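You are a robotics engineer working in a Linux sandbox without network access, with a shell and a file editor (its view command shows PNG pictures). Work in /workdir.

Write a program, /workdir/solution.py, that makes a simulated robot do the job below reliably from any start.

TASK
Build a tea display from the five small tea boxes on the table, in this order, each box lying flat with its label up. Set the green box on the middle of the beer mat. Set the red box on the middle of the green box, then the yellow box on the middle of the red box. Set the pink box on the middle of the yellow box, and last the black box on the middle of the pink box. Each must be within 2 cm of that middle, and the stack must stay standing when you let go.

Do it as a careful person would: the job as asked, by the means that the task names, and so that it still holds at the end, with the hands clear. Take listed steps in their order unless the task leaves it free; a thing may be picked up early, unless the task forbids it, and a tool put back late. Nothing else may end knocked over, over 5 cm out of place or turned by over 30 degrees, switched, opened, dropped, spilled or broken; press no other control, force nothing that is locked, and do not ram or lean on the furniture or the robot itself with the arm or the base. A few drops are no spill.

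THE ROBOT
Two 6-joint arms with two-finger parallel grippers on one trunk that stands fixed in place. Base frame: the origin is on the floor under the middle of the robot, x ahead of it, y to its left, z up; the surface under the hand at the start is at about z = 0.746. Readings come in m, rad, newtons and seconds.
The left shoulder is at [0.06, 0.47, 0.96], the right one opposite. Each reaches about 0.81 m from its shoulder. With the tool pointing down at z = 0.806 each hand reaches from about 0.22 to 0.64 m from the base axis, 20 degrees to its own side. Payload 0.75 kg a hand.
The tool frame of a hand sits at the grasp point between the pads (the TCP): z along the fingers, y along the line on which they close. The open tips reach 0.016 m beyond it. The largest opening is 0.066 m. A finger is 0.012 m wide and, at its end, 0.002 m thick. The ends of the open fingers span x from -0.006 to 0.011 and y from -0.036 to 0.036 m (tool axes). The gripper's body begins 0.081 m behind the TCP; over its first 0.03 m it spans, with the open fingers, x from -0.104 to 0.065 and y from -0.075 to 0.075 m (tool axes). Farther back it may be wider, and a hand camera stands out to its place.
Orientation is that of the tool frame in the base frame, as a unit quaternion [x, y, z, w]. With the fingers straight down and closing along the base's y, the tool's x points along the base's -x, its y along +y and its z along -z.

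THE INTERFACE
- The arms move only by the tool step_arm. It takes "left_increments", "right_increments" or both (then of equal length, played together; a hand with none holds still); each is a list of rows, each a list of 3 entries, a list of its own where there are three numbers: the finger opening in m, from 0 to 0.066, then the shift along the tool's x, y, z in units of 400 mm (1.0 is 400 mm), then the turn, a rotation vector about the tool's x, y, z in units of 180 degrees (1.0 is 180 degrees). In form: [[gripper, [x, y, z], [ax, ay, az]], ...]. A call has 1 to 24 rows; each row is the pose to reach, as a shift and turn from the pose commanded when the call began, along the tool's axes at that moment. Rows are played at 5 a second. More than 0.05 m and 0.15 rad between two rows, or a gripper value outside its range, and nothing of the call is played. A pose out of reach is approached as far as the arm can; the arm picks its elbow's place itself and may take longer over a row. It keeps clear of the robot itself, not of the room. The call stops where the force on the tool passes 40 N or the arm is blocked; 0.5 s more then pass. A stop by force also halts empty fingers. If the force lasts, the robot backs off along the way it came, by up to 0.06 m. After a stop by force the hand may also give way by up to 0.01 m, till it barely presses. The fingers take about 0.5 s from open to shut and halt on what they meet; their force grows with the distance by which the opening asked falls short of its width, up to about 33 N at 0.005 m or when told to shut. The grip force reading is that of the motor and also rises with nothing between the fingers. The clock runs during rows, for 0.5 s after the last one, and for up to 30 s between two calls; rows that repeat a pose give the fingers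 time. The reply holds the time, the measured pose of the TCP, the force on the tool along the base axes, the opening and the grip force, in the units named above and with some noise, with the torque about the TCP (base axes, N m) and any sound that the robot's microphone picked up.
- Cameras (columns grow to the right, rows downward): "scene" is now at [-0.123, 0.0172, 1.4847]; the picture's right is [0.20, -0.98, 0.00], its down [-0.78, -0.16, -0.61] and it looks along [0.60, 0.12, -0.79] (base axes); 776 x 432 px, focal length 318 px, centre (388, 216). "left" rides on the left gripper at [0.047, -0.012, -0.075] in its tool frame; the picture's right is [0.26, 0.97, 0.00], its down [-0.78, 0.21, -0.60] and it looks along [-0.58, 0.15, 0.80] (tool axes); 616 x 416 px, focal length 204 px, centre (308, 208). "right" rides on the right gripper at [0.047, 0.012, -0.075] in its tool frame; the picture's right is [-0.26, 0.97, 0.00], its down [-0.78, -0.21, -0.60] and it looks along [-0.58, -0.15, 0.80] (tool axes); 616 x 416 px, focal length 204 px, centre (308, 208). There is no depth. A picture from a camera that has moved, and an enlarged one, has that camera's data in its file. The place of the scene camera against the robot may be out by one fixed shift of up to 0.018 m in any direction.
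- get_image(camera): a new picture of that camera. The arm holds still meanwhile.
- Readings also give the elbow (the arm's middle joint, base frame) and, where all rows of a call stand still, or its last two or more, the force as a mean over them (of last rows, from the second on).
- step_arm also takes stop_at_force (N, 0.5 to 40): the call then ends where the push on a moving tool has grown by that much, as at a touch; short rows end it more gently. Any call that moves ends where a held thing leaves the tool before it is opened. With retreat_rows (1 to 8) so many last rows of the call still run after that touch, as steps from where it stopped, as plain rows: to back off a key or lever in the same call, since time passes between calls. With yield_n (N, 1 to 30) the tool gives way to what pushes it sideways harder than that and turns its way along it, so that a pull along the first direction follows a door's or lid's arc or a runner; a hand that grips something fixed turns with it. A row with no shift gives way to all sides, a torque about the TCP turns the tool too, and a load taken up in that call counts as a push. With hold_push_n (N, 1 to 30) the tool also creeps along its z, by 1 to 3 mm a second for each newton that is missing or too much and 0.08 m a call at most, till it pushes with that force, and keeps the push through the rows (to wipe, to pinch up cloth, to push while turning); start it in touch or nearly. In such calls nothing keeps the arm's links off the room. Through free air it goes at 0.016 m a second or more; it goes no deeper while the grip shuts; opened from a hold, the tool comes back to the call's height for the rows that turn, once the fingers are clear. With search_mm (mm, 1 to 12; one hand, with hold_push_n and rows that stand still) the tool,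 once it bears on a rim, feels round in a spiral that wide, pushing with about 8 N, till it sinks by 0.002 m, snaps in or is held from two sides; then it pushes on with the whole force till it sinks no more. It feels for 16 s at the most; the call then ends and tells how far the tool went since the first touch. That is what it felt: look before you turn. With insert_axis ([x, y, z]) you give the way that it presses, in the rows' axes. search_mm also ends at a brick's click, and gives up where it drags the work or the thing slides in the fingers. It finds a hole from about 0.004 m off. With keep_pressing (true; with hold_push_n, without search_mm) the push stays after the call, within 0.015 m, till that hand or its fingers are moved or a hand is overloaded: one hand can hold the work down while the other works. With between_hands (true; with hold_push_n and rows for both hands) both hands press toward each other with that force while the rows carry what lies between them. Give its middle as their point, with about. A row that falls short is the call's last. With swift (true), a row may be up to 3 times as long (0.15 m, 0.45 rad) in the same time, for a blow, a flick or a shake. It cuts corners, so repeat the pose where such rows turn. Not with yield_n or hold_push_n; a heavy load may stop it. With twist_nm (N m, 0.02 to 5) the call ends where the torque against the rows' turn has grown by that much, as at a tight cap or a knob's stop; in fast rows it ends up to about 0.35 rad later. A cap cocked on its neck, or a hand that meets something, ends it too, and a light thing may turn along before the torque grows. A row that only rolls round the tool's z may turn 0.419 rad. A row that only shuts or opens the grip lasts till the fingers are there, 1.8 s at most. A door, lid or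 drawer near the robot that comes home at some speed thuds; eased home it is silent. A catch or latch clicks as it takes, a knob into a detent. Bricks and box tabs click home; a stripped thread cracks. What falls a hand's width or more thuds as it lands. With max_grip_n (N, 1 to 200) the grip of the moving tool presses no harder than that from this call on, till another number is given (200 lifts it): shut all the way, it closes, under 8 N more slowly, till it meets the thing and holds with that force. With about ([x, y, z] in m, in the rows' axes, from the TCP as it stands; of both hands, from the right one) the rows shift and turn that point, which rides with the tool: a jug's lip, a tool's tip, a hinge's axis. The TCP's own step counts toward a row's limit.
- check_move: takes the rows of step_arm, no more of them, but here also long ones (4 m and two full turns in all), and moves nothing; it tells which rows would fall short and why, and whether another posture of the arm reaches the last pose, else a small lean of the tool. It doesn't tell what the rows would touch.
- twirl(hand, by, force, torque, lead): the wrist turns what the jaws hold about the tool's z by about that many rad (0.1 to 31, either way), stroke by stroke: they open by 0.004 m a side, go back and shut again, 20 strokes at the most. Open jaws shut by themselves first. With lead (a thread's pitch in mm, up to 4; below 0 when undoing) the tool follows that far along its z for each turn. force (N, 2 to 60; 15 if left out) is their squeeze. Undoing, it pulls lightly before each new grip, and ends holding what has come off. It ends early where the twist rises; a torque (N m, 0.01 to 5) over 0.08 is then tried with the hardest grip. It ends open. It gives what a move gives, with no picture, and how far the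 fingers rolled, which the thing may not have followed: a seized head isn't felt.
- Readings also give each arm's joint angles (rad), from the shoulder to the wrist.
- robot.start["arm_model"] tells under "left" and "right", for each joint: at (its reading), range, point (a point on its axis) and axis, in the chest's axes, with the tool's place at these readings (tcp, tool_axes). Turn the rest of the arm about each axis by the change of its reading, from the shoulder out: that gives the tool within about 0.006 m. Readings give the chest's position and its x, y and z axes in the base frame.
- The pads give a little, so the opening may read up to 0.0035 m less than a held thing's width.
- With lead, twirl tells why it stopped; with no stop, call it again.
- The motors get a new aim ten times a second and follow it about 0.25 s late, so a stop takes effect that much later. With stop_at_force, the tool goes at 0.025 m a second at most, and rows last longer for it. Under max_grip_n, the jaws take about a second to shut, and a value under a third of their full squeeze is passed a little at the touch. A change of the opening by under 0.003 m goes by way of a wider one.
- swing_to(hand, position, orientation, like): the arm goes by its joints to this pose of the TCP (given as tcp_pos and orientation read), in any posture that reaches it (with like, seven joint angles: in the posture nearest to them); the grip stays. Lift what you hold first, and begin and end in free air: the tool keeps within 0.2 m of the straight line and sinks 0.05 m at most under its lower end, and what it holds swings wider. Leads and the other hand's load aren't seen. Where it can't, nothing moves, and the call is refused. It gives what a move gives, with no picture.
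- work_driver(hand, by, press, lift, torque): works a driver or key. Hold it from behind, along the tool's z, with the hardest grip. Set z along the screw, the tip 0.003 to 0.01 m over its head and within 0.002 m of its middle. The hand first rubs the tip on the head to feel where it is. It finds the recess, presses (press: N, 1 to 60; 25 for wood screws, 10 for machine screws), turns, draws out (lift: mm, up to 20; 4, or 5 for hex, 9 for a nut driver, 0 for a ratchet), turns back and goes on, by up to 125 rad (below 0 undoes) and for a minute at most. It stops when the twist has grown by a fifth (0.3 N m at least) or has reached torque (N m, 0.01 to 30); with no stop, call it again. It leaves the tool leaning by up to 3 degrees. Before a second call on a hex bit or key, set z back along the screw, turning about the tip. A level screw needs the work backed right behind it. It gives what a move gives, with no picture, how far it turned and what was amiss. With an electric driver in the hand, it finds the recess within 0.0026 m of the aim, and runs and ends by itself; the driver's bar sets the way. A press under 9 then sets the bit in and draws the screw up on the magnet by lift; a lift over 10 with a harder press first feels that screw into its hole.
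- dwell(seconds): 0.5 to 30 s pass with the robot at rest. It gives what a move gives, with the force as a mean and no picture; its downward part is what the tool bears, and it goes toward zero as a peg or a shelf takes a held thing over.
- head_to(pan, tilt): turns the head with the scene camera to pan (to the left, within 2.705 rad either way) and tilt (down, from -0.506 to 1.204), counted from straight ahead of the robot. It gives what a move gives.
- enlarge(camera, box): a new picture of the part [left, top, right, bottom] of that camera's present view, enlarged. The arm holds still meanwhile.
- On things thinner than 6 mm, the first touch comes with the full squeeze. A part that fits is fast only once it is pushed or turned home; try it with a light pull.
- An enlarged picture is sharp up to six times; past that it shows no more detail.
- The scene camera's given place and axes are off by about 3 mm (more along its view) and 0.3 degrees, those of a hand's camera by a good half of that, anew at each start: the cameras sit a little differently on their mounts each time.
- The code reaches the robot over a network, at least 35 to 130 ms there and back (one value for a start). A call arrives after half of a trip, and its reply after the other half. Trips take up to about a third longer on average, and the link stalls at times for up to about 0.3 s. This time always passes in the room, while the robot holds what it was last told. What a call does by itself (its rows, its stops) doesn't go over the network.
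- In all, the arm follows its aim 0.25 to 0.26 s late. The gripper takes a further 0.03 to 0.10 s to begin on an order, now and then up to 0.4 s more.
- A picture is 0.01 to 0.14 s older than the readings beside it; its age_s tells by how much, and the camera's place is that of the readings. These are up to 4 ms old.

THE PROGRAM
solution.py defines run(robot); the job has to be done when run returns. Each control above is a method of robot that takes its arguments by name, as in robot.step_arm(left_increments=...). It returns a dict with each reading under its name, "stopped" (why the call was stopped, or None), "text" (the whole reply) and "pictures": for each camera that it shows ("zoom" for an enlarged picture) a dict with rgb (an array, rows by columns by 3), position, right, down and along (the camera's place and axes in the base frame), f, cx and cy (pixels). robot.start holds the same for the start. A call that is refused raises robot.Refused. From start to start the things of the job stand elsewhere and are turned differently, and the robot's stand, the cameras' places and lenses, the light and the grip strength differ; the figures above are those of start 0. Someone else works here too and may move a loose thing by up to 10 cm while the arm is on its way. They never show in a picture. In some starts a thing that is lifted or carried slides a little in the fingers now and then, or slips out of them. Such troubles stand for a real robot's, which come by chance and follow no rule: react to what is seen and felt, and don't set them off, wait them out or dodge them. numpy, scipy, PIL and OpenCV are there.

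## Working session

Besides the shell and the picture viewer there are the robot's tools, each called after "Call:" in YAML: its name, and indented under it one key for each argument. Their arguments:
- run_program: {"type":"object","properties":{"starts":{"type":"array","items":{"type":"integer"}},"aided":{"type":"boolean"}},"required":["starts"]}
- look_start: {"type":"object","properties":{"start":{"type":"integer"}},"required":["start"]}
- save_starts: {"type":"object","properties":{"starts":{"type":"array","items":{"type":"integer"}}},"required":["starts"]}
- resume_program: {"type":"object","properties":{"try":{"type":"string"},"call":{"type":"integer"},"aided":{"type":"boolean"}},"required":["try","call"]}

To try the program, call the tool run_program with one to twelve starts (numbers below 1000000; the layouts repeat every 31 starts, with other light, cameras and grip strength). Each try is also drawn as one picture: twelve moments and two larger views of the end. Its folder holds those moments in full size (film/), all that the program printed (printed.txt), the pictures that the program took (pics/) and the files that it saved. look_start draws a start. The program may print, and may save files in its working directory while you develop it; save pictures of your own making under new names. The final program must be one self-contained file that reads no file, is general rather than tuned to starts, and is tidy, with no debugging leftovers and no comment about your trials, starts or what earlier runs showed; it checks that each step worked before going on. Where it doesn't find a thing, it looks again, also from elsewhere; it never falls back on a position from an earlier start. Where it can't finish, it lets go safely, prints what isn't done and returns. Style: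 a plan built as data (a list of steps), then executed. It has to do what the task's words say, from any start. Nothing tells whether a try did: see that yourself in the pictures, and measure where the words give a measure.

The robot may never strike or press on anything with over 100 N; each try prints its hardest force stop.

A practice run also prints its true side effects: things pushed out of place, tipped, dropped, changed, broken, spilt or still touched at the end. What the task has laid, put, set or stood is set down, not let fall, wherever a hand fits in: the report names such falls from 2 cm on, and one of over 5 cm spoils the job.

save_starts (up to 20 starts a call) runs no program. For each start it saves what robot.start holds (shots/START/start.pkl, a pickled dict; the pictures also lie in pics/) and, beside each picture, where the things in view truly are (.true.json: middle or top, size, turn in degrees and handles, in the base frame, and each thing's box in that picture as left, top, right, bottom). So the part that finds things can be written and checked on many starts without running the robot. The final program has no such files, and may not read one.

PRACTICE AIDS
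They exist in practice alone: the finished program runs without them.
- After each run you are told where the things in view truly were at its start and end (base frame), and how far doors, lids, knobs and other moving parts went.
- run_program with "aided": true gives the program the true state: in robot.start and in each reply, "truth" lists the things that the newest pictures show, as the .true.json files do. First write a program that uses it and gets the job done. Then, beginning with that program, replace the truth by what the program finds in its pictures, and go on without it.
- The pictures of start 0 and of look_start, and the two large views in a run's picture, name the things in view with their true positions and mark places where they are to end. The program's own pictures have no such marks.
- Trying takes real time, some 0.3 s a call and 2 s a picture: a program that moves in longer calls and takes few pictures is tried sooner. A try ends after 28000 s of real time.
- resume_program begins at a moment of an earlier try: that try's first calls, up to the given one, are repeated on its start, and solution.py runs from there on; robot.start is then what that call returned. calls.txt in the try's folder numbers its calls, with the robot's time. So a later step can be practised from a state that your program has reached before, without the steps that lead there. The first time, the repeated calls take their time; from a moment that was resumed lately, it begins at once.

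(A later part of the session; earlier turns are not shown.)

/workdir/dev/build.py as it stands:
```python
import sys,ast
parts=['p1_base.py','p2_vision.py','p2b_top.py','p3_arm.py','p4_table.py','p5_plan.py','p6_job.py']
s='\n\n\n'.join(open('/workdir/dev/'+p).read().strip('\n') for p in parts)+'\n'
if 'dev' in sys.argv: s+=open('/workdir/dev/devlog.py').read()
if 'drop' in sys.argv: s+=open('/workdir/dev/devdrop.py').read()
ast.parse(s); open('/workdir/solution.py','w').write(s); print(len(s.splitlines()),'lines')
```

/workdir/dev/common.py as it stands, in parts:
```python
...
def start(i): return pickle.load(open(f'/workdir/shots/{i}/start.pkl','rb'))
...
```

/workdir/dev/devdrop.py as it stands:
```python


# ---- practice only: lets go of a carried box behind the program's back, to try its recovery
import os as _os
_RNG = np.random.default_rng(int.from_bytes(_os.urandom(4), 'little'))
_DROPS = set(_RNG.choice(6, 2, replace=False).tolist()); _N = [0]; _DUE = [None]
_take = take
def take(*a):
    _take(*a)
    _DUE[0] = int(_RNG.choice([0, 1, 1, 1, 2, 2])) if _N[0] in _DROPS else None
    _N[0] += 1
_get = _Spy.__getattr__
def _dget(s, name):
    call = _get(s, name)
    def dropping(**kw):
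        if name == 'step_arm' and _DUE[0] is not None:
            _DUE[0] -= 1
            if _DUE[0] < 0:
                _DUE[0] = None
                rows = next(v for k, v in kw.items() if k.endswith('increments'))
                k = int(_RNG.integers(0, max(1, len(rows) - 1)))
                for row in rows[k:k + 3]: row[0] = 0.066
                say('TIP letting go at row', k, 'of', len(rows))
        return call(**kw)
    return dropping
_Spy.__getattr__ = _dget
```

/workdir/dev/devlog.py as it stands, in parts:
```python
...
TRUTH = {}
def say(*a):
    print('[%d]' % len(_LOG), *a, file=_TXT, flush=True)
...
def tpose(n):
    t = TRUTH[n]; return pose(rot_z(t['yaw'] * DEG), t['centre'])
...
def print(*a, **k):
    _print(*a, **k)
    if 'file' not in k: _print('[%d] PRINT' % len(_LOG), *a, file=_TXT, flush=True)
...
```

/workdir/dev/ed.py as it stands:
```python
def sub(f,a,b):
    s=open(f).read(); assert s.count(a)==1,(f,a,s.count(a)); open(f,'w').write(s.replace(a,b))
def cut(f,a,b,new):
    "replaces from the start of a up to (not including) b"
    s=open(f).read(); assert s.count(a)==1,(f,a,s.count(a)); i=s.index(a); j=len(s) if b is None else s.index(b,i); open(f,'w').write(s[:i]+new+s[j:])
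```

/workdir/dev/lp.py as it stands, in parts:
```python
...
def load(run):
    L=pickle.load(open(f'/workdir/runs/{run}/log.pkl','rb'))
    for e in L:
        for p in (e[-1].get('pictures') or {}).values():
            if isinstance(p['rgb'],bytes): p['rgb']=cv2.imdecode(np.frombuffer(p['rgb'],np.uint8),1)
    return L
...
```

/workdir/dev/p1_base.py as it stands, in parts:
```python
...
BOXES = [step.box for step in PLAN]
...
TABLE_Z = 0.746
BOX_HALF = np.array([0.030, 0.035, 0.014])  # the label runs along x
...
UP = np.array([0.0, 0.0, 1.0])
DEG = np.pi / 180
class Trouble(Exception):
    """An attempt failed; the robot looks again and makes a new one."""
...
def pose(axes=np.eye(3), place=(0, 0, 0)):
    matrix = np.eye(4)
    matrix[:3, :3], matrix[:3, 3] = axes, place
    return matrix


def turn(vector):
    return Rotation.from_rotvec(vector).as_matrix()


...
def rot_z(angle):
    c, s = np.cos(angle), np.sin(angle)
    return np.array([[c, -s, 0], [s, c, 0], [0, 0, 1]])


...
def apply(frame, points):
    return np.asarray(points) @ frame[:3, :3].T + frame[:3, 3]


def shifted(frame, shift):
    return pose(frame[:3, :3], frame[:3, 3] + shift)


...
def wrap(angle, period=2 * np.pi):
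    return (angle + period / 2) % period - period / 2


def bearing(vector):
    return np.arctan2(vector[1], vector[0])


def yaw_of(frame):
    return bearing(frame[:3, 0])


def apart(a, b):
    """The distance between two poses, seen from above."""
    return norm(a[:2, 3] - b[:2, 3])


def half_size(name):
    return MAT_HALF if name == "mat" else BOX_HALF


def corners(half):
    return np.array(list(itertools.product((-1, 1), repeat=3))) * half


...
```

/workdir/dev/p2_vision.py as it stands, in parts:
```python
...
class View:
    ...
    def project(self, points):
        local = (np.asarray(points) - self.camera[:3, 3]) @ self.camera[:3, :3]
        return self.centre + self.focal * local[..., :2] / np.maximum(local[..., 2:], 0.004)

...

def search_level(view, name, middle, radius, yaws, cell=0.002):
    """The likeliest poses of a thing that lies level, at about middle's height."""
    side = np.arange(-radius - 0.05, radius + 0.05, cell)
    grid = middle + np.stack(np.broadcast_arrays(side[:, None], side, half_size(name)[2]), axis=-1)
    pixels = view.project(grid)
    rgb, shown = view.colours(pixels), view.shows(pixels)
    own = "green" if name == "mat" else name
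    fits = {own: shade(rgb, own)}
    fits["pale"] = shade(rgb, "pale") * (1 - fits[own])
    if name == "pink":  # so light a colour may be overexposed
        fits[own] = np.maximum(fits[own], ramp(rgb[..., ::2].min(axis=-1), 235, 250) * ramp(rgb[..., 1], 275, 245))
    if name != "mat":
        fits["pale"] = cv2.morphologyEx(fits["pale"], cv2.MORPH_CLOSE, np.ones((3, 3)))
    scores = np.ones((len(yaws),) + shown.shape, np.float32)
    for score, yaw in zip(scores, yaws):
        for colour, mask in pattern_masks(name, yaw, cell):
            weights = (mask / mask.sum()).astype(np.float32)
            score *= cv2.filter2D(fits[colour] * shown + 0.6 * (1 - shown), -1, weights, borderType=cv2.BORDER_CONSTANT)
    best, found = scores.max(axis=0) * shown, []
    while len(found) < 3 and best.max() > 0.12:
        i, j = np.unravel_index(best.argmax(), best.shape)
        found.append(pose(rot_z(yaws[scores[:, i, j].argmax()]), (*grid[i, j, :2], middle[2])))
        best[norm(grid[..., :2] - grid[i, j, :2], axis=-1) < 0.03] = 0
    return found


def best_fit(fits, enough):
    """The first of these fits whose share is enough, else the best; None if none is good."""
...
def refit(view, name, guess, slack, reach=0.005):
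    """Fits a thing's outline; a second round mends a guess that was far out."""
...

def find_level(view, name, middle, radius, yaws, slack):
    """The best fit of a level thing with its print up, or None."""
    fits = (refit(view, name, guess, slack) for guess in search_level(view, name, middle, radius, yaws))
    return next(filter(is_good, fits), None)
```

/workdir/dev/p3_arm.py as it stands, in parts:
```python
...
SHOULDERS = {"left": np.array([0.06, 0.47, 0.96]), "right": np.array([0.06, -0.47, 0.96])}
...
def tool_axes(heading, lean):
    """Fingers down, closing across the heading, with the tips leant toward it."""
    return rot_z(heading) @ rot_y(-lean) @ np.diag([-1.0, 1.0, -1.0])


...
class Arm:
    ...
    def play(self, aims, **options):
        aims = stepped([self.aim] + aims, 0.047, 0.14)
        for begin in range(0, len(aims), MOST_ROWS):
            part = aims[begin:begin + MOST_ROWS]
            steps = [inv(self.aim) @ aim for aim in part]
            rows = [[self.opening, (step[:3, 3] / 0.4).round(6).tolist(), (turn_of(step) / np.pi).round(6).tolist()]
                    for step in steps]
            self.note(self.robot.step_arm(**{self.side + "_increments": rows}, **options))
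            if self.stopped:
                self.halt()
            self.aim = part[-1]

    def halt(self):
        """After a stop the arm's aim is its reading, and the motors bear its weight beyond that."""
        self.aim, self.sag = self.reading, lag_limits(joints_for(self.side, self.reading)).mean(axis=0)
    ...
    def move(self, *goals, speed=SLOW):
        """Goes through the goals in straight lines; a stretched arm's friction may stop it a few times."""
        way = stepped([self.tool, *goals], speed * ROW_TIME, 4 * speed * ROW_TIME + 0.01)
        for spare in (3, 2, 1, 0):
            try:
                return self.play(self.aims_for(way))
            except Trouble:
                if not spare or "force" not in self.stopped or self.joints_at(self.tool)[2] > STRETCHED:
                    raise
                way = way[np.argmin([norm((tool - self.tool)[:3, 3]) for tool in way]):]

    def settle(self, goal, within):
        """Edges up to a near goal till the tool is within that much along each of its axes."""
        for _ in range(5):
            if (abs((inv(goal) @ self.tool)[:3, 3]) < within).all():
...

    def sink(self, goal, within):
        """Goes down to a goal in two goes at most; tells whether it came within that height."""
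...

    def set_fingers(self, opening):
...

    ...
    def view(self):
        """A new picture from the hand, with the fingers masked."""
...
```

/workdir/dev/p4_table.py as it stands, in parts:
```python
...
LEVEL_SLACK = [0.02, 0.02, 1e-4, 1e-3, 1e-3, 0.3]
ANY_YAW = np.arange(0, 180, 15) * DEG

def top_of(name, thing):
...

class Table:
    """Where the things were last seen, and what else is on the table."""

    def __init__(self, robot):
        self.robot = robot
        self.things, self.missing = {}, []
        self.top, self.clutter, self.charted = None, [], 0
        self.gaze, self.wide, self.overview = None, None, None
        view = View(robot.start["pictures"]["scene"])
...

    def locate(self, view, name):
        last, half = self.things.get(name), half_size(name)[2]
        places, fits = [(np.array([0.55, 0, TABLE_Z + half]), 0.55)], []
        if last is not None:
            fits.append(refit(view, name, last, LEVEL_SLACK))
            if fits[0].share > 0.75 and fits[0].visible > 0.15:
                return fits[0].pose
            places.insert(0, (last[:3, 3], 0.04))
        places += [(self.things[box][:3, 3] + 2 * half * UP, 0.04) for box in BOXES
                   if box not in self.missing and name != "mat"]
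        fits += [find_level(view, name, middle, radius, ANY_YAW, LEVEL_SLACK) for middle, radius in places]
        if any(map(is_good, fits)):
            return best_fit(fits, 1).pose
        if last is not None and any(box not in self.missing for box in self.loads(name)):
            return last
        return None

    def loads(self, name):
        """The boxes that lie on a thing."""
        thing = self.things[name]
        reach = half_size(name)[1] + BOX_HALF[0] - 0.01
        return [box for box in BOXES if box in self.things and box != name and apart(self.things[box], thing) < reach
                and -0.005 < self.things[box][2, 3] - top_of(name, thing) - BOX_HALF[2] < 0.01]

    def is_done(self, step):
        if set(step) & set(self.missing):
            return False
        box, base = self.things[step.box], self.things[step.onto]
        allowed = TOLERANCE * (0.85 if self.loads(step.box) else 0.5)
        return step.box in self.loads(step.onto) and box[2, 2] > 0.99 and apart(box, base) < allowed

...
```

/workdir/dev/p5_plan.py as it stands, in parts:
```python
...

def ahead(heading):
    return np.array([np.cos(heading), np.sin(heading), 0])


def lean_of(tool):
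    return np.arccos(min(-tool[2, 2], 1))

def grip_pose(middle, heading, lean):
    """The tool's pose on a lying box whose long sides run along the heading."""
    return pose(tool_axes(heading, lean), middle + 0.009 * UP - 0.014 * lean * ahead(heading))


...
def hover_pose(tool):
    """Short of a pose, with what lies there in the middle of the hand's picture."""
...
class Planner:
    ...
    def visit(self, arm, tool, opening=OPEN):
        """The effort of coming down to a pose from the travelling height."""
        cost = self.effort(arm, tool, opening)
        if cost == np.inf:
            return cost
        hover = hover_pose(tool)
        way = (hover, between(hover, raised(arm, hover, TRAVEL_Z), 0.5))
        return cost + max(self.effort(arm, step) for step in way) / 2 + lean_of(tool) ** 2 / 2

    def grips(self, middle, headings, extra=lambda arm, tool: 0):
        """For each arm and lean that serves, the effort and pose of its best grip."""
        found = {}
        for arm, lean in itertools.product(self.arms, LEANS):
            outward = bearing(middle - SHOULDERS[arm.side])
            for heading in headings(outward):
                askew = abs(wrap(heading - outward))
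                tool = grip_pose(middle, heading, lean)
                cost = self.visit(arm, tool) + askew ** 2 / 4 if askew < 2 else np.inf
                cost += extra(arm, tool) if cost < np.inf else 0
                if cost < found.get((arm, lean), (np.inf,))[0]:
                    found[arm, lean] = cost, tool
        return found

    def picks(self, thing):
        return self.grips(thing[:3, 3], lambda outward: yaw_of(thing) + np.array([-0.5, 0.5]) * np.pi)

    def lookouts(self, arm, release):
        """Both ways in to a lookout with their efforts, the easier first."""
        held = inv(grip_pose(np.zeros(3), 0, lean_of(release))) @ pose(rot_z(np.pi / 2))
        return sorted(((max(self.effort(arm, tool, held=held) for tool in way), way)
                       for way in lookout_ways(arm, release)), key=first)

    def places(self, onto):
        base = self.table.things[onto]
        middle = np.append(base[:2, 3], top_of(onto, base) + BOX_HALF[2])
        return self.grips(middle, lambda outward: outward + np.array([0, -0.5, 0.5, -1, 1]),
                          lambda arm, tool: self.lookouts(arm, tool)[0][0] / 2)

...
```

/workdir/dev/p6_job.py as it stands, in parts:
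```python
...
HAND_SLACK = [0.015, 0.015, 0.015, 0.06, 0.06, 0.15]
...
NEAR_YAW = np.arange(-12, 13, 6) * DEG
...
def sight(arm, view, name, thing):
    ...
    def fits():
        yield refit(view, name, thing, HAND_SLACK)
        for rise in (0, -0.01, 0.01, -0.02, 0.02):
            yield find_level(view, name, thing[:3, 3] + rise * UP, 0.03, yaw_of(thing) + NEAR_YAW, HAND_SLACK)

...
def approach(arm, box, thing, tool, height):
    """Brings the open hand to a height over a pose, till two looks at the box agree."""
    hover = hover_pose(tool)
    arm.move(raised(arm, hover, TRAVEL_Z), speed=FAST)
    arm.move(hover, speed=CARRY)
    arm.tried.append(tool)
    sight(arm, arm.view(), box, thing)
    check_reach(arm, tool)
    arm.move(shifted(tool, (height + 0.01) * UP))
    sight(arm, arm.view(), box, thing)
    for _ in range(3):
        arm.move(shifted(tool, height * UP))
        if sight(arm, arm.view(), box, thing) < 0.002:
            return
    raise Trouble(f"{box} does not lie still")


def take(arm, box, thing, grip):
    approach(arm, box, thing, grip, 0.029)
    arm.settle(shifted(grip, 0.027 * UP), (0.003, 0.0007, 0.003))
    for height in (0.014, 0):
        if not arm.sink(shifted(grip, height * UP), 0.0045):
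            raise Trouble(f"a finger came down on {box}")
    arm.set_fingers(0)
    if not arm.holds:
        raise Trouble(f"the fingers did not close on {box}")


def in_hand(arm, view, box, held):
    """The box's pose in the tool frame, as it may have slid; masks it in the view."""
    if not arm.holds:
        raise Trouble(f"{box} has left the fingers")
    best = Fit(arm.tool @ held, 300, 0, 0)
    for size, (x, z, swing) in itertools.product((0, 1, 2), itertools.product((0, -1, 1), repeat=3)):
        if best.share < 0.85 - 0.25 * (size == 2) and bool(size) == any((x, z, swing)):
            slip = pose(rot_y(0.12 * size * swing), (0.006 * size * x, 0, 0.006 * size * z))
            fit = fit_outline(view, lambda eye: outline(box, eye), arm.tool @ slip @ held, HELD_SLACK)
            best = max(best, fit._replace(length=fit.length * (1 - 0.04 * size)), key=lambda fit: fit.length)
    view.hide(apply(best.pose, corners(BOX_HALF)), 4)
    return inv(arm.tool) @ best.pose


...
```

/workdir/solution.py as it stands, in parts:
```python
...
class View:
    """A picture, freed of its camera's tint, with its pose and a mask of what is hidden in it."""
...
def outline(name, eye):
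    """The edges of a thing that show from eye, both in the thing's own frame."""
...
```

```bash
cd /workdir/dev; mkdir -p old/v5; cp p?_*.py p2b_top.py old/v5/; python3 - <<'E'
from ed import *
# search on any plane
cut('p2_vision.py','def search_level(','    pixels = view.project(grid)','''def search_around(view, name, site, radius, yaws, cell=0.002):
    """The likeliest poses of a thing, among those shifted and turned in the plane of site."""
    side = np.arange(-radius - 0.05, radius + 0.05, cell)
    grid = np.stack(np.broadcast_arrays(side[:, None], side, half_size(name)[2]), axis=-1)
''')
sub('p2_vision.py','''    pixels = view.project(grid)
    rgb, shown''','''    pixels = view.project(apply(site, grid))
    rgb, shown''')
sub('p2_vision.py','found.append(pose(rot_z(yaws[scores[:, i, j].argmax()]), (*grid[i, j, :2], middle[2])))','found.append(site @ pose(rot_z(yaws[scores[:, i, j].argmax()]), (*grid[i, j, :2], 0)))')
cut('p2_vision.py','def find_level(',None,'''def find_around(view, name, site, radius, yaws, slack):
    """A good fit of a thing with its print up, in or near the plane of site; or None."""
    fits = (refit(view, name, guess, slack) for guess in search_around(view, name, site, radius, yaws))
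    return next(filter(is_good, fits), None)
''')
sub('p1_base.py','''def yaw_of(frame):''','''def ahead(heading):
    return np.array([np.cos(heading), np.sin(heading), 0])


def yaw_of(frame):''')
sub('p1_base.py','''def apart(a, b):''','''def is_level(frame):
    return frame[2, 2] > 0.97


def apart(a, b):''')
sub('p5_plan.py','''def ahead(heading):
    return np.array([np.cos(heading), np.sin(heading), 0])


''','')
sub('p4_table.py','''ANY_YAW =''','''LEANING_SLACK = [0.01, 0.01, 0.01, 0.3, 0.3, 0.3]
TABLE_MIDDLE, TABLE_REACH = np.array([0.55, 0, TABLE_Z]), 0.55
ANY_YAW =''')
sub('p4_table.py','''class Table:''','''def find_leaning(view, box):
    """The pose of a box that has one end on the table and the other on something higher, or None."""
    spots = search_around(view, box, pose(place=TABLE_MIDDLE + 0.03 * UP), TABLE_REACH, ANY_YAW)
    sites = [pose(turn(0.55 * ahead(axis)), spot[:3, 3]) for spot in spots for axis in np.arange(0, 360, 45) * DEG]
    fit = best_fit((find_around(view, box, site, 0.02, ANY_YAW, LEANING_SLACK) for site in sites), 1)
    if fit is None or fit.share < 0.8 or is_level(fit.pose):
        return None
    ray, lowest = (fit.pose - view.camera)[:3, 3], apply(fit.pose, corners(BOX_HALF))[:, 2].min()
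    return shifted(fit.pose, ray * (TABLE_Z - lowest) / ray[2])


class Table:''')
cut('p4_table.py','    def locate(self, view, name):','    def loads(self, name):','''    def locate(self, view, name):
        last, half = self.things.get(name), half_size(name)[2]
        places, fits = [(TABLE_MIDDLE + half * UP, TABLE_REACH)], []
        if last is not None and is_level(last):
            fits.append(refit(view, name, last, LEVEL_SLACK))
            if fits[0].share > 0.75 and fits[0].visible > 0.15:
                return fits[0].pose
            places.insert(0, (last[:3, 3], 0.04))
        places += [(self.things[box][:3, 3] + 2 * half * UP, 0.04) for box in BOXES
                   if box not in self.missing and name != "mat"]
        fits += [find_around(view, name, pose(place=middle), radius, ANY_YAW, LEVEL_SLACK) for middle, radius in places]
        if any(map(is_good, fits)):
            return best_fit(fits, 1).pose
        if last is None:
            return None
        if any(box not in self.missing for box in self.loads(name)):
            return last
        return find_leaning(view, name) if name in BOXES else None

''')
sub('p4_table.py','box[2, 2] > 0.99','is_level(box)')
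sub('p5_plan.py','''    def grips(self, middle, headings, extra=lambda arm, tool: 0):
        """For each arm and lean that serves, the effort and pose of its best grip."""''','''    def grips(self, site, headings, extra=lambda arm, tool: 0):
        """For each arm and lean that serves, the effort and pose of its best grip on a box at site."""''')
sub('p5_plan.py','''            outward = bearing(middle - SHOULDERS[arm.side])
            for heading in headings(outward):
                askew = abs(wrap(heading - outward))
                tool = grip_pose(middle, heading, lean)''','''            outward = bearing(site[:3, 3] - SHOULDERS[arm.side]) - yaw_of(site)
            for heading in headings(outward):
                askew = abs(wrap(heading - outward))
                tool = site @ grip_pose(heading, lean)''')
sub('p5_plan.py','''        return self.grips(thing[:3, 3], lambda outward: yaw_of(thing) + np.array([-0.5, 0.5]) * np.pi)''','''        return self.grips(thing, lambda outward: (-np.pi / 2, np.pi / 2))''')
sub('p5_plan.py','''def grip_pose(middle, heading, lean):
    """The tool's pose on a lying box whose long sides run along the heading."""
    return pose(tool_axes(heading, lean), middle + 0.009 * UP - 0.014 * lean * ahead(heading))''','''def grip_pose(heading, lean):
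    """The tool's pose, from the middle of a lying box whose long sides run along the heading."""
    return pose(tool_axes(heading, lean), 0.009 * UP - 0.014 * lean * ahead(heading))''')
sub('p5_plan.py','grip_pose(np.zeros(3), 0, lean_of(release))','grip_pose(0, lean_of(release))')
sub('p5_plan.py','''        middle = np.append(base[:2, 3], top_of(onto, base) + BOX_HALF[2])
        return self.grips(middle, lambda''','''        site = pose(place=(*base[:2, 3], top_of(onto, base) + BOX_HALF[2]))
        return self.grips(site, lambda''')
sub('p6_job.py','yield find_level(view, name, thing[:3, 3] + rise * UP, 0.03, yaw_of(thing) + NEAR_YAW, HAND_SLACK)','yield find_around(view, name, shifted(thing, rise * UP), 0.03, NEAR_YAW, HAND_SLACK)')
sub('p6_job.py','''    hover = hover_pose(tool)
    arm.move(raised''','''    hover, over = hover_pose(tool), thing[:3, 2]
    arm.move(raised''')
sub('p6_job.py','arm.move(shifted(tool, (height + 0.01) * UP))','arm.move(shifted(tool, (height + 0.01) * over))')
sub('p6_job.py','arm.move(shifted(tool, height * UP))','arm.move(shifted(tool, height * over))')
cut('p6_job.py','def take(arm','def in_hand(','''def take(arm, box, thing, grip):
    approach(arm, box, thing, grip, 0.029)
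    arm.settle(shifted(grip, 0.027 * thing[:3, 2]), (0.003, 0.0007, 0.003))
    for height in (0.014, 0):
        if not arm.sink(shifted(grip, height * thing[:3, 2]), 0.0045):
            raise Trouble(f"a finger came down on {box}")
    arm.set_fingers(0)


''')
sub('p6_job.py','''    if not arm.holds:
        raise Trouble(f"{box} has left the fingers")
''','')
sub('p3_arm.py','''            self.aim = part[-1]
''','''            self.aim = part[-1]
            if self.opening == 0 and not self.holds:
                raise Trouble(f"the {self.side} hand is empty")
''')
sub('p3_arm.py','''if not spare or "force" not in self.stopped or''','''if not spare or "force" not in str(self.stopped) or''')
E
python3 build.py; grep -n "find_level\|search_level" *.py | grep -v "^old" | cut -c1-100; cat replay.py | head -40; cat ev.py | head -50
```

```text
1341 lines
dims.py:9:        f=find_level(v,n,np.array(T[n]['centre']),.04,np.arange(0,180,15)*DEG,[.02,.02,1e-
dims.py:10:        P=f.pose if f else fit_outline(v,lambda e:outline(n,e),search_level(v,n,np.array(
exp3.py:3:    f=find_level(v,name,thing[:3,3],.04,yaw_of(thing)+np.arange(-15,16,5)*DEG,[.01]*3+[.05
jo.py:15:            g=search_level(v,n,th[:3,3]+dz*UP,.04,yaw_of(th)+np.arange(-12,13,6)*DEG)
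replay.py:1:"""replay(run, upto): runs that run's own solution.py against its log; collects the inpu
replay.py:17:    fl=G['find_level']; ih=G['in_hand']
replay.py:19:    def find_level(view,name,middle,radius,yaws,slack):
replay.py:25:    G['find_level']=find_level; G['in_hand']=in_hand
th.py:13:    f=find_level(v,n,np.array(T[n]['centre']),.04,(T[n]['yaw']+np.arange(-10,11,5))*DEG,[.0
tt.py:8:    th={n:find_level(v,n,np.array([.55,0,TABLE_Z+half_size(n)[2]]),.45,np.arange(0,90 if n==
tv.py:20:        f=find_level(v,n,np.array([.55,0,TABLE_Z+half_size(n)[2]]),.45,np.arange(0,90 if n=
"""replay(run, upto): runs that run's own solution.py against its log; collects the inputs of find_level / in_hand."""
import pickle,copy,numpy as np,os
class End(BaseException): pass
def replay(run,upto=10**9):
    L=pickle.load(open(f'/workdir/runs/{run}/log.pkl','rb'))
    src=open(f'/workdir/runs/{run}/solution.py').read().split('# ---- development harness')[0]
    G={}; exec(src,G); G['print']=lambda *a,**k:None
    class R:
        start=L[0][2]; k=1
        class Refused(Exception): pass
        def __getattr__(s,name):
            def call(**kw):
                if s.k>=min(len(L),upto): raise End()
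                n,_,r=L[s.k]; assert n==name,(s.k,n,name); s.k+=1; return r
            return call
    r=R(); out=[]
    fl=G['find_level']; ih=G['in_hand']
    def pack(v): return dict(rgb=v.rgb.astype(np.uint8),focal=v.focal,centre=v.centre,camera=v.camera.copy(),clear=v.clear.astype(np.uint8))
    def find_level(view,name,middle,radius,yaws,slack):
        f=fl(view,name,middle,radius,yaws,slack)
        if slack is G['HAND_SLACK']: out.append(dict(kind='sight',k=r.k,view=pack(view),name=name,thing=G['pose'](G['rot_z'](np.mean(yaws)),middle),fit=None if f is None else tuple(f)))
        return f
    def in_hand(arm,view,box,held):
        p=pack(view); h=ih(arm,view,box,held); out.append(dict(kind='held',k=r.k,view=p,name=box,tool=arm.tool,held=held,fit=h,side=arm.side,width=arm.width,reading=arm.reading)); return h
    G['find_level']=find_level; G['in_hand']=in_hand
    try: G['run'](r)
    except End: pass
    return out
if __name__=='__main__':
    import sys
    o=replay(sys.argv[1],int(sys.argv[2])); pickle.dump(o,open(f'/workdir/runs/{sys.argv[1]}/cases.pkl','wb')); print(len(o))
from cs import *
import sys
for kind in ('held','sight'):
  R={}
  for c in cases(*sys.argv[1:]):
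    if c['kind']!=kind: continue
    v=mkview(c['view']); n=c['name']
    if kind=='held': f=fit_outline(v,lambda e:outline(n,e),c['tool']@c['held'],[.005]*3+[.07]*3)
    elif c['fit'] is None: continue
    else: f=refit(v,n,c['fit'][0],HAND_SLACK)
    R.setdefault(n,[]).append(f.share)
  for n in R: print(kind,n,np.sort(R[n])[:14])
```

```bash
cd /workdir/dev; cat > lean.py <<'E'
import sys,pickle,time,numpy as np,cv2
sys.path.insert(0,'/workdir')
from solution import *
import solution as S
np.set_printoptions(suppress=True,precision=3,linewidth=200)
def un(p): return dict(p,rgb=cv2.imdecode(np.frombuffer(p['rgb'],np.uint8),-1))
NAMES={'mint packet':'green','rooibos packet':'red','linden packet':'yellow','jasmine packet':'pink','black tea packet':'black','beer mat':'mat'}
run,box=sys.argv[1:3]; lo,hi=map(int,sys.argv[3:5])
L=pickle.load(open(f'/workdir/runs/{run}/log.pkl','rb'))
class R: start=dict(L[0][2],pictures={c:un(p) for c,p in L[0][2]['pictures'].items()})
T=Table(R)
ims=[]
for k,(n,kw,r) in enumerate(L):
    if n=='enlarge' and lo<=k<=hi:
        v=View(un(r['pictures']['zoom']),tint=T.tint); t=time.time()
        tr={NAMES.get(x['name']):x for x in r['truth']}.get(box)
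        spots=search_around(v,box,pose(place=TABLE_MIDDLE+0.03*UP),TABLE_REACH,ANY_YAW)
        sites=[pose(turn(0.55*ahead(a)),s[:3,3]) for s in spots for a in np.arange(0,360,45)*DEG]
        fs=[find_around(v,box,s,0.02,ANY_YAW,LEANING_SLACK) for s in sites]
        print(k,len(spots),[f and '%.2f/%.0f'%(f.share,np.arccos(f.pose[2,2])/DEG) for f in fs])
        p=find_leaning(v,box)
        print('  ',None if p is None else (p[:3,3],p[:3,2]),tr and {a:tr[a] for a in tr if a not in('name','box')},'%.1fs'%(time.time()-t))
        im=np.uint8(v.rgb).copy()
        if p is not None:
            c=v.project(p[:3,3]).astype(int); x0,y0=max(c[0]-90,0),max(c[1]-90,0)
            crop=cv2.resize(im[y0:y0+180,x0:x0+180],(540,540),interpolation=cv2.INTER_CUBIC)
            for q in v.project(apply(p,outline(box,apply(inv(p),v.camera[:3,3])).points)):
                cv2.circle(crop,tuple(((q-(x0,y0)+.5)*3).astype(int)),1,(0,255,255),-1)
            ims.append(crop)
if ims: cv2.imwrite('a.png',np.hstack(ims[:3])[...,::-1])
E
python3 lean.py 034_start1 red 60 80
```

```text
67 1 ['0.78/30', '0.99/29', None, None, None, None, None, None]
   (array([0.485, 0.119, 0.775]), array([ 0.342, -0.336,  0.878])) {'centre': [0.475, 0.117, 0.775], 'size': [0.06, 0.07, 0.028], 'yaw': 45.0, 'tilt': 28, 'foot_top_z': [0.746, 0.803]} 2.3s
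68 1 ['0.79/30', '0.93/28', '0.70/31', None, None, None, None, None]
   (array([0.485, 0.119, 0.776]), array([ 0.349, -0.325,  0.879])) {'centre': [0.475, 0.117, 0.775], 'size': [0.06, 0.07, 0.028], 'yaw': 45.0, 'tilt': 28, 'foot_top_z': [0.746, 0.803]} 2.2s
71 1 ['0.80/30', '0.90/28', '0.70/30', None, None, None, None, None]
   (array([0.485, 0.119, 0.775]), array([ 0.342, -0.33 ,  0.88 ])) {'centre': [0.475, 0.117, 0.775], 'size': [0.06, 0.07, 0.028], 'yaw': 45.0, 'tilt': 28, 'foot_top_z': [0.746, 0.803]} 2.1s
74 1 ['0.82/30', '0.93/28', '0.70/30', None, None, None, None, None]
   (array([0.485, 0.119, 0.776]), array([ 0.35 , -0.317,  0.881])) {'centre': [0.475, 0.117, 0.775], 'size': [0.06, 0.07, 0.028], 'yaw': 45.0, 'tilt': 28, 'foot_top_z': [0.746, 0.803]} 2.1s
```

View /workdir/dev/a.png

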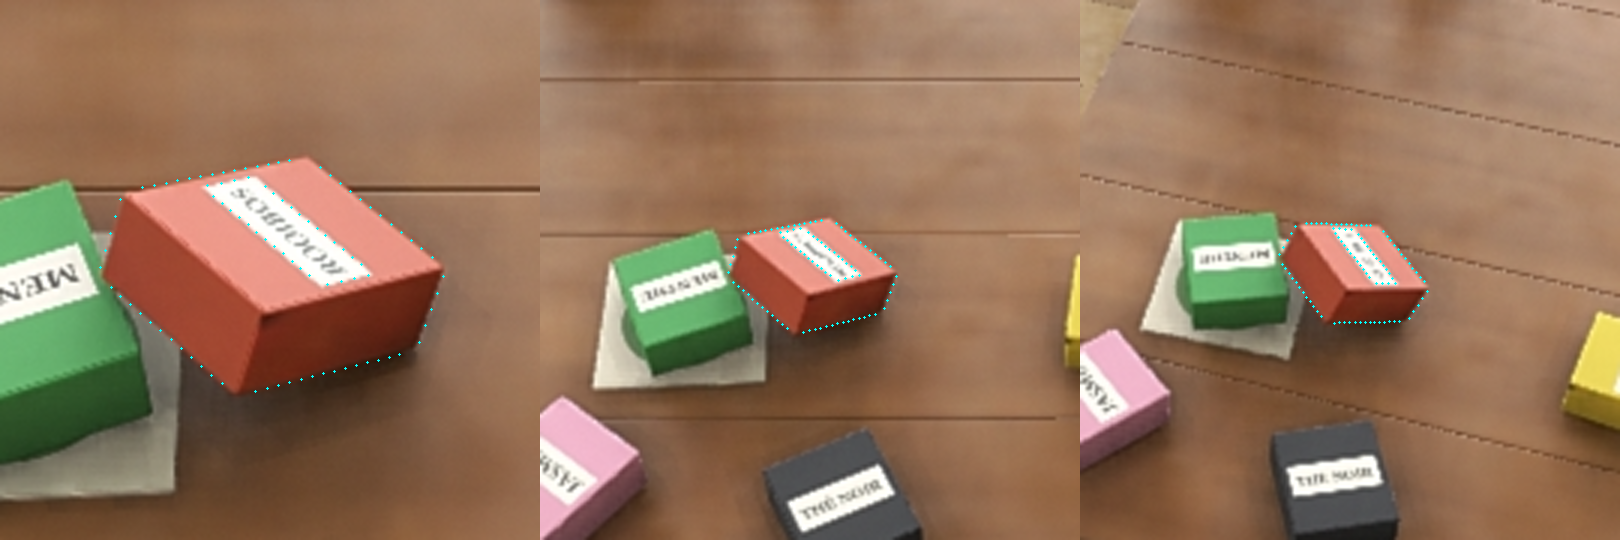

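```bash
cd /workdir/dev; python3 - <<'E'
from ed import *
sub('p4_table.py','''        if last is None:
            return None
        if any(box not in self.missing for box in self.loads(name)):''','''        if last is not None and any(box not in self.missing for box in self.loads(name)):''')
sub('p4_table.py','np.arange(0, 360, 45) * DEG]','np.arange(0, 360, 30) * DEG]')
E
python3 build.py dev; sed -n 60,70p ../runs/034_start1/calls.txt
```

```text
1430 lines
60 105.0 s get_image
61 109.6 s step_arm
62 109.7 s get_image
63 111.5 s step_arm
64 113.5 s step_arm
65 115.6 s step_arm
66 117.2 s swing_to
67 117.3 s enlarge
68 118.8 s enlarge
69 121.2 s head_to
70 121.3 s get_image
```

Call:
resume_program:
  try: "034_start1"
  call: 66
  aided: true

```text
start 1: the program ran to its end; ended at 199 s after 45 calls; force stops 0; side effects: none; picture: runs/035_start1/film.png
truly, at the start (base frame, m): mint packet middle [0.618, -0.085, 0.76], turned 86.0 degrees; beer mat middle [0.464, 0.193, 0.747], turned -87.0 degrees; rooibos packet middle [0.589, 0.205, 0.76], turned 22.0 degrees; linden packet middle [0.456, -0.064, 0.76], turned 173.0 degrees; jasmine packet middle [0.345, 0.243, 0.76], turned 52.0 degrees; black tea packet middle [0.326, 0.091, 0.76], turned -63.0 degrees; table menu middle [0.82, 0.294, 0.816], turned -90.0 degrees
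truly, at the end (base frame, m): mint packet middle [0.465, 0.192, 0.762], turned 113.0 degrees; beer mat middle [0.465, 0.193, 0.747], turned -87.0 degrees; rooibos packet middle [0.475, 0.117, 0.775], turned 45.0 degrees; linden packet middle [0.456, -0.064, 0.76], turned 173.0 degrees; jasmine packet middle [0.345, 0.243, 0.76], turned 52.0 degrees; black tea packet middle [0.326, 0.091, 0.76], turned -63.0 degrees
Not done: green onto mat
Not done: red onto green
Not done: yellow onto red
Not done: pink onto yellow
Not done: black onto pink
```

```bash
cd /workdir; cut -c1-330 runs/035_start1/dev.txt | grep -v "  move" | head -30
```

```text
[15]    sight green share 0.89 vis 1.00 off [-33.7   8.3  -3.4] turn [-1.2  1.9  2.9]
[15]    sight red None
[15]    sight yellow share 0.94 vis 1.00 off [14.5 -1.4 -0.8] turn [-0.8  0.7  1.8]
[15]    sight pink share 0.99 vis 1.00 off [ 2.8  0.8 -6. ] turn [-0.4  0.3 -0.2]
[15]    sight black share 0.91 vis 1.00 off [ 1.1 -0.7 -0.7] turn [-0.5  1.   0. ]
[16] LOOK left [0.3  0.   0.75] still ['mat']
[18]    sight green share 0.72 vis 1.00 off [ 13.5  -1.8 -15.8] turn [ 0.3 -0.9 -3.5]
[18]    sight red share 0.78 vis 1.00 off [-5.5 -8.6  2.2] turn [-0.2 -0.1 -1.8]
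[18]    sight yellow share 0.83 vis 0.38 off [-7.3 -7.7  3.6] turn [-0.1  0.  -0.9]
[18]    sight pink share 0.88 vis 1.00 off [-6.4 -1.5  3.4] turn [0.3 0.8 1.2]
[18]    sight black share 1.00 vis 1.00 off [-1.2 -1.3 -1.8] turn [ 0.3 -0.3  0.8]
[19] LOOK right [0.3  0.   0.75] still ['mat']
[21]    sight green share 0.88 vis 1.00 off [-4.9  0.1  6. ] turn [-0.3  0.5  0.2]
[21]    sight red share 0.91 vis 1.00 off [ 2.4 -0.2 -2.5] turn [0.2 0.5 0.7]
[21]    sight yellow share 0.97 vis 0.60 off [ 0.7 -3.6 -1.1] turn [-0.4  0.2 -0.6]
[21]    sight pink share 0.97 vis 1.00 off [ 3.3  1.8 -1.4] turn [-0.   0.  -0.3]
[21]    sight black None
[22] LOOK left [0.3  0.27 0.75] still ['mat']
[24]    sight green share 0.97 vis 0.59 off [ 0.6 -1.6  0.9] turn [ 0.2 -0.3  0.1]
[24]    sight red None
[24]    sight yellow share 0.89 vis 1.00 off [-2.2 -3.  -0.2] turn [ 0.1  0.7 -0.2]
[24]    sight pink share 0.83 vis 1.00 off [-1.5  1.7 -0.3] turn [-0.5 -0.6 -1.1]
[24]    sight black share 0.98 vis 0.94 off [-1.7 -3.1  2.7] turn [ 0.7 -0.9  0.8]
[25] LOOK right [0.3  0.27 0.75] still ['mat']
[27]    sight green None
[27]    sight red share 0.75 vis 0.45 off [ 3.4  4.2 -0.3] turn [ 0.2  0.4 -0.4]
[27]    sight yellow share 0.91 vis 1.00 off [ 0.  -2.4 -0.6] turn [ 0.3 -0.5  0.3]
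[27]    sight pink None
[27]    sight black None
[28] LOOK right [ 0.3  -0.27  0.75] still ['mat']
```

```bash
cd /workdir/dev; cat >> devlog.py <<'E'
_search = Table.search
def _rsearch(s, view):
    _search(s, view)
    if s.robot.start['time'] > 1 and 'mat' in s.missing and 'mat' not in s.things and 'green' in s.things and 'mat' in TRUTH:
        s.things['mat'] = shifted(tpose('mat'), (s.things['green'] - tpose('green'))[:3, 3] * (1, 1, 0)); s.missing.remove('mat'); say('resumed: mat seeded')
Table.search = _rsearch
E
python3 build.py dev
```

```text
1436 lines
```

Call:
resume_program:
  try: "034_start1"
  call: 66
  aided: true

```text
start 1: the program ran to its end; ended at 283 s after 101 calls; force stops 0; side effects: none; picture: runs/036_start1/film.png
truly, at the start (base frame, m): mint packet middle [0.618, -0.085, 0.76], turned 86.0 degrees; beer mat middle [0.464, 0.193, 0.747], turned -87.0 degrees; rooibos packet middle [0.589, 0.205, 0.76], turned 22.0 degrees; linden packet middle [0.456, -0.064, 0.76], turned 173.0 degrees; jasmine packet middle [0.345, 0.243, 0.76], turned 52.0 degrees; black tea packet middle [0.326, 0.091, 0.76], turned -63.0 degrees; table menu middle [0.82, 0.294, 0.816], turned -90.0 degrees
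truly, at the end (base frame, m): mint packet middle [0.466, 0.192, 0.762], turned 113.0 degrees; beer mat middle [0.465, 0.193, 0.747], turned -87.0 degrees; rooibos packet middle [0.468, 0.19, 0.79], turned 114.0 degrees; linden packet middle [0.464, 0.193, 0.818], turned -95.0 degrees; jasmine packet middle [0.463, 0.193, 0.846], turned 57.0 degrees; black tea packet middle [0.463, 0.191, 0.874], turned -123.0 degrees
The display stands.
```

```bash
cd /workdir; cut -c1-200 runs/036_start1/dev.txt | head -36
```

```text
[6] resumed: mat seeded
[6] SURVEY missing [] gre (0.4779 0.1942 0.7600) yaw 113.4 tilt 0.0 | red (0.4858 0.1184 0.7748) yaw 44.3 tilt 27.6 | yel (0.4672 -0.0632 0.7600) yaw -7.1 tilt 0.0 | pin (0.3555 0.2453 0.7600) yaw 51.
[6]  TRUTH gre (0.4650 0.1920 0.7620) yaw 113.0 tilt 0.0 | red (0.4750 0.1170 0.7750) yaw 45.0 tilt 0.0 | yel (0.4560 -0.0640 0.7600) yaw 173.0 tilt 0.0 | pin (0.3450 0.2430 0.7600) yaw 52.0 tilt 0.0 
[6] CARRY red left lean 2 onto green [0.471 0.191 0.797] heights [0.814, 0.839, 0.839, 0.832, 0.832]
[7]   move l t 136.2 [0.478 0.125 0.96 ] err mm [ 0.4 -0.1 -0.1] deg [ 0.  -0.2 -0.1] dz 0.1 elbow 0.90 lag [  3   0  26  -3 -11  -5] F [-19  16  -6] w 0.0655
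[8]   move l t 138.0 [0.483 0.121 0.876] err mm [ 0.7 -1.4  2.4] deg [-0.   0.2  0.4] dz -2.4 elbow 1.05 lag [ 0  2  7 -2 -1 -1] F [ 3 -1  5] w 0.0655
[9]    sight red share 1.00 vis 1.00 off [-13.8  -5.6   0.8] turn [-0.8  0.5  4.8]
[10]   move l t 140.9 [0.497 0.107 0.821] err mm [-0.6 -1.   1. ] deg [-0.1 -0.  -0. ] dz -1.0 elbow 1.02 lag [ 1  9 11  4  2  0] F [-16  13   2] w 0.0655
[11]    sight red share 0.98 vis 1.00 off [0.8 1.3 0.4] turn [-1.7  1.6 -0. ]
[12]   move l t 142.2 [0.493 0.11  0.812] err mm [-0.6  0.4  1.5] deg [-0.   0.1  0.1] dz -1.4 elbow 1.06 lag [-3 53 -5  6  5 -2] F [ 20 -18  -4] w 0.0655
[13]    sight red share 0.96 vis 1.00 off [0.2 0.  0.2] turn [-0.8  0.7  0.1]
[14]   move l t 143.7 [0.489 0.115 0.799] err mm [ 0.3 -0.6  0.1] deg [ 0.2 -0.  -0.2] dz -0.1 elbow 1.13 lag [-3 53 -4  3  2 -4] F [ 18 -16  -4] w 0.0655
[15]   move l t 145.0 [0.484 0.12  0.786] err mm [ 0.3  0.7 -0.6] deg [-0.1  0.   0. ] dz 0.6 elbow 1.18 lag [-3 51 -3 -1  4 -3] F [ 18 -16  -6] w 0.0655
[17]   move l t 148.6 [0.484 0.12  0.814] err mm [-0.3  0.2  1.3] deg [0.1 0.  0. ] dz -1.3 elbow 1.16 lag [ 4 52 10  0 -3  5] F [-1  0 -8] w 0.0583
[18]   move l t 153.7 [0.409 0.273 0.832] err mm [2.6 2.9 0.6] deg [-0.1  0.2  0.2] dz -1.8 elbow 2.13 lag [ 2  3 13  4 -6 -7] F [-8  9  2] w 0.0583
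[19]    in hand red mm [ 0.3 -1.1 -0.8] deg [-1.7 -0.1 -0.2]
[19]    sight green share 0.87 vis 0.84 off [-3.7 -3.   1.6] turn [-0.2  0.3 -0.1]
[20]   move l t 157.7 [0.471 0.191 0.823] err mm [4.9 1.1 1.2] deg [-0.3  0.4 -0. ] dz -3.3 elbow 1.68 lag [-2  6  7 -7  3 -2] F [-4  3  5] w 0.0583
[21]    in hand red mm [-0.   0.3  0.3] deg [ 1.2  0.3 -0.3]
[22]   move l t 159.2 [0.471 0.191 0.806] err mm [-0.5 -0.1 -0.3] deg [ 0.  -0.2 -0.2] dz 0.5 elbow 1.68 lag [ 3  5  7 -5  4 -2] F [-4  5  5] w 0.0583
[23]   move l t 160.3 [0.471 0.191 0.795] err mm [-1.8 -0.8 -3. ] deg [ 0.4 -0.3  0.1] dz 3.5 elbow 1.69 lag [ 2 -3  4  2  3  2] F [-5  4  9] w 0.0583
[25]   move l t 163.9 [0.47  0.19  0.829] err mm [1.5 1.5 0.8] deg [-0.3  0.2  0.1] dz -1.5 elbow 1.68 lag [ 1 42 10 -1 -1 -2] F [ 1 -1 -8] w 0.0662
[26]   move l t 166.2 [0.47 0.19 0.96] err mm [-1.2 -0.4 -0.9] deg [-0.  -0.1 -0.1] dz 1.3 elbow 1.51 lag [ 1 40 11  3  3 -2] F [ 0  0 -8] w 0.0662
[28] SURVEY missing [] gre (0.4779 0.1948 0.7600) yaw 113.0 tilt 0.0 | red (0.4794 0.1935 0.7880) yaw 113.4 tilt 0.0 | yel (0.4667 -0.0631 0.7600) yaw -7.5 tilt 0.0 | pin (0.3552 0.2451 0.7600) yaw 52
[28]  TRUTH gre (0.4650 0.1920 0.7620) yaw 113.0 tilt 0.0 | red (0.4670 0.1910 0.7900) yaw 113.0 tilt 0.0 | yel (0.4560 -0.0640 0.7600) yaw 173.0 tilt 0.0 | pin (0.3450 0.2430 0.7600) yaw 52.0 tilt 0.
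[28] CARRY yellow left lean 45 onto red [0.468 0.194 0.825] heights [0.797, 0.897, 0.897, 0.86, 0.86]
[29]   move l t 173.9 [ 0.473 -0.018  0.96 ] err mm [ 2.3  1.2 -0.3] deg [-0.1  0.2 -0.1] dz -1.4 elbow 0.95 lag [ 6  9 13  6  1 -3] F [-18  14  -3] w 0.0662
[30]   move l t 175.8 [ 0.473 -0.018  0.852] err mm [-2.   0.7  0.4] deg [-0.1 -0.2  0.5] dz 1.1 elbow 1.09 lag [ 4 11 -5  5  4  2] F [ 3 -2  5] w 0.0662
[31]    sight yellow share 0.98 vis 0.98 off [ 1.  -1.4  1.8] turn [-0.2 -0.5 -0.2]
[32]   move l t 178.7 [ 0.468 -0.052  0.808] err mm [ 1.2 -1.   0.7] deg [-0.2  0.2 -0.1] dz -1.4 elbow 0.95 lag [ 2  5 21 -2 -3  5] F [-16  15   5] w 0.0662
[33]    sight yellow share 0.98 vis 0.98 off [-0.3 -0.5  0.3] turn [-0.5 -0.1  0. ]
[34]   move l t 180.0 [ 0.468 -0.052  0.798] err mm [-0.4  1.  -0.4] deg [-0.3  0.2  0.2] dz 0.5 elbow 0.94 lag [-4  8 10 11  1 -8] F [-12  10   5] w 0.0662
[35]    sight yellow share 0.95 vis 1.00 off [ 0. -0. -0.] turn [-0.5 -0.   0. ]
[36]   move l t 181.1 [ 0.468 -0.052  0.796] err mm [ 1.5  1.1 -0.5] deg [0.1 0.  0.1] dz -0.7 elbow 0.94 lag [-2 11  0 12  4 -6] F [-11   8   5] w 0.0662
[37]   move l t 182.1 [ 0.468 -0.052  0.796] err mm [ 0.1 -0.6  0.9] deg [-0.1 -0.1 -0.5] dz -0.7 elbow 0.94 lag [ 2 51  5  7 -1  0] F [ 16 -13  -8] w 0.0662
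[38]   move l t 183.4 [ 0.468 -0.052  0.783] err mm [ 0.8  0.3 -0.5] deg [ 0.1 -0.1 -0.1] dz -0.2 elbow 0.93 lag [-1 10 10  4  7 -1] F [-14  14   6] w 0.0662
```

```bash
cd /workdir/dev; python3 - <<'E'
from ed import *
sub('devdrop.py','_RNG.choice(6, 2, replace=False).tolist())','(1 + _RNG.choice(6, 3, replace=False)).tolist())')
sub('devdrop.py','[0, 1, 1, 1, 2, 2]','[2]')
sub('devdrop.py','int(_RNG.integers(0, max(1, len(rows) - 1)))','int(len(rows) * _RNG.uniform(0.1, 0.4))')
E
python3 build.py dev drop
```

```text
1462 lines
```

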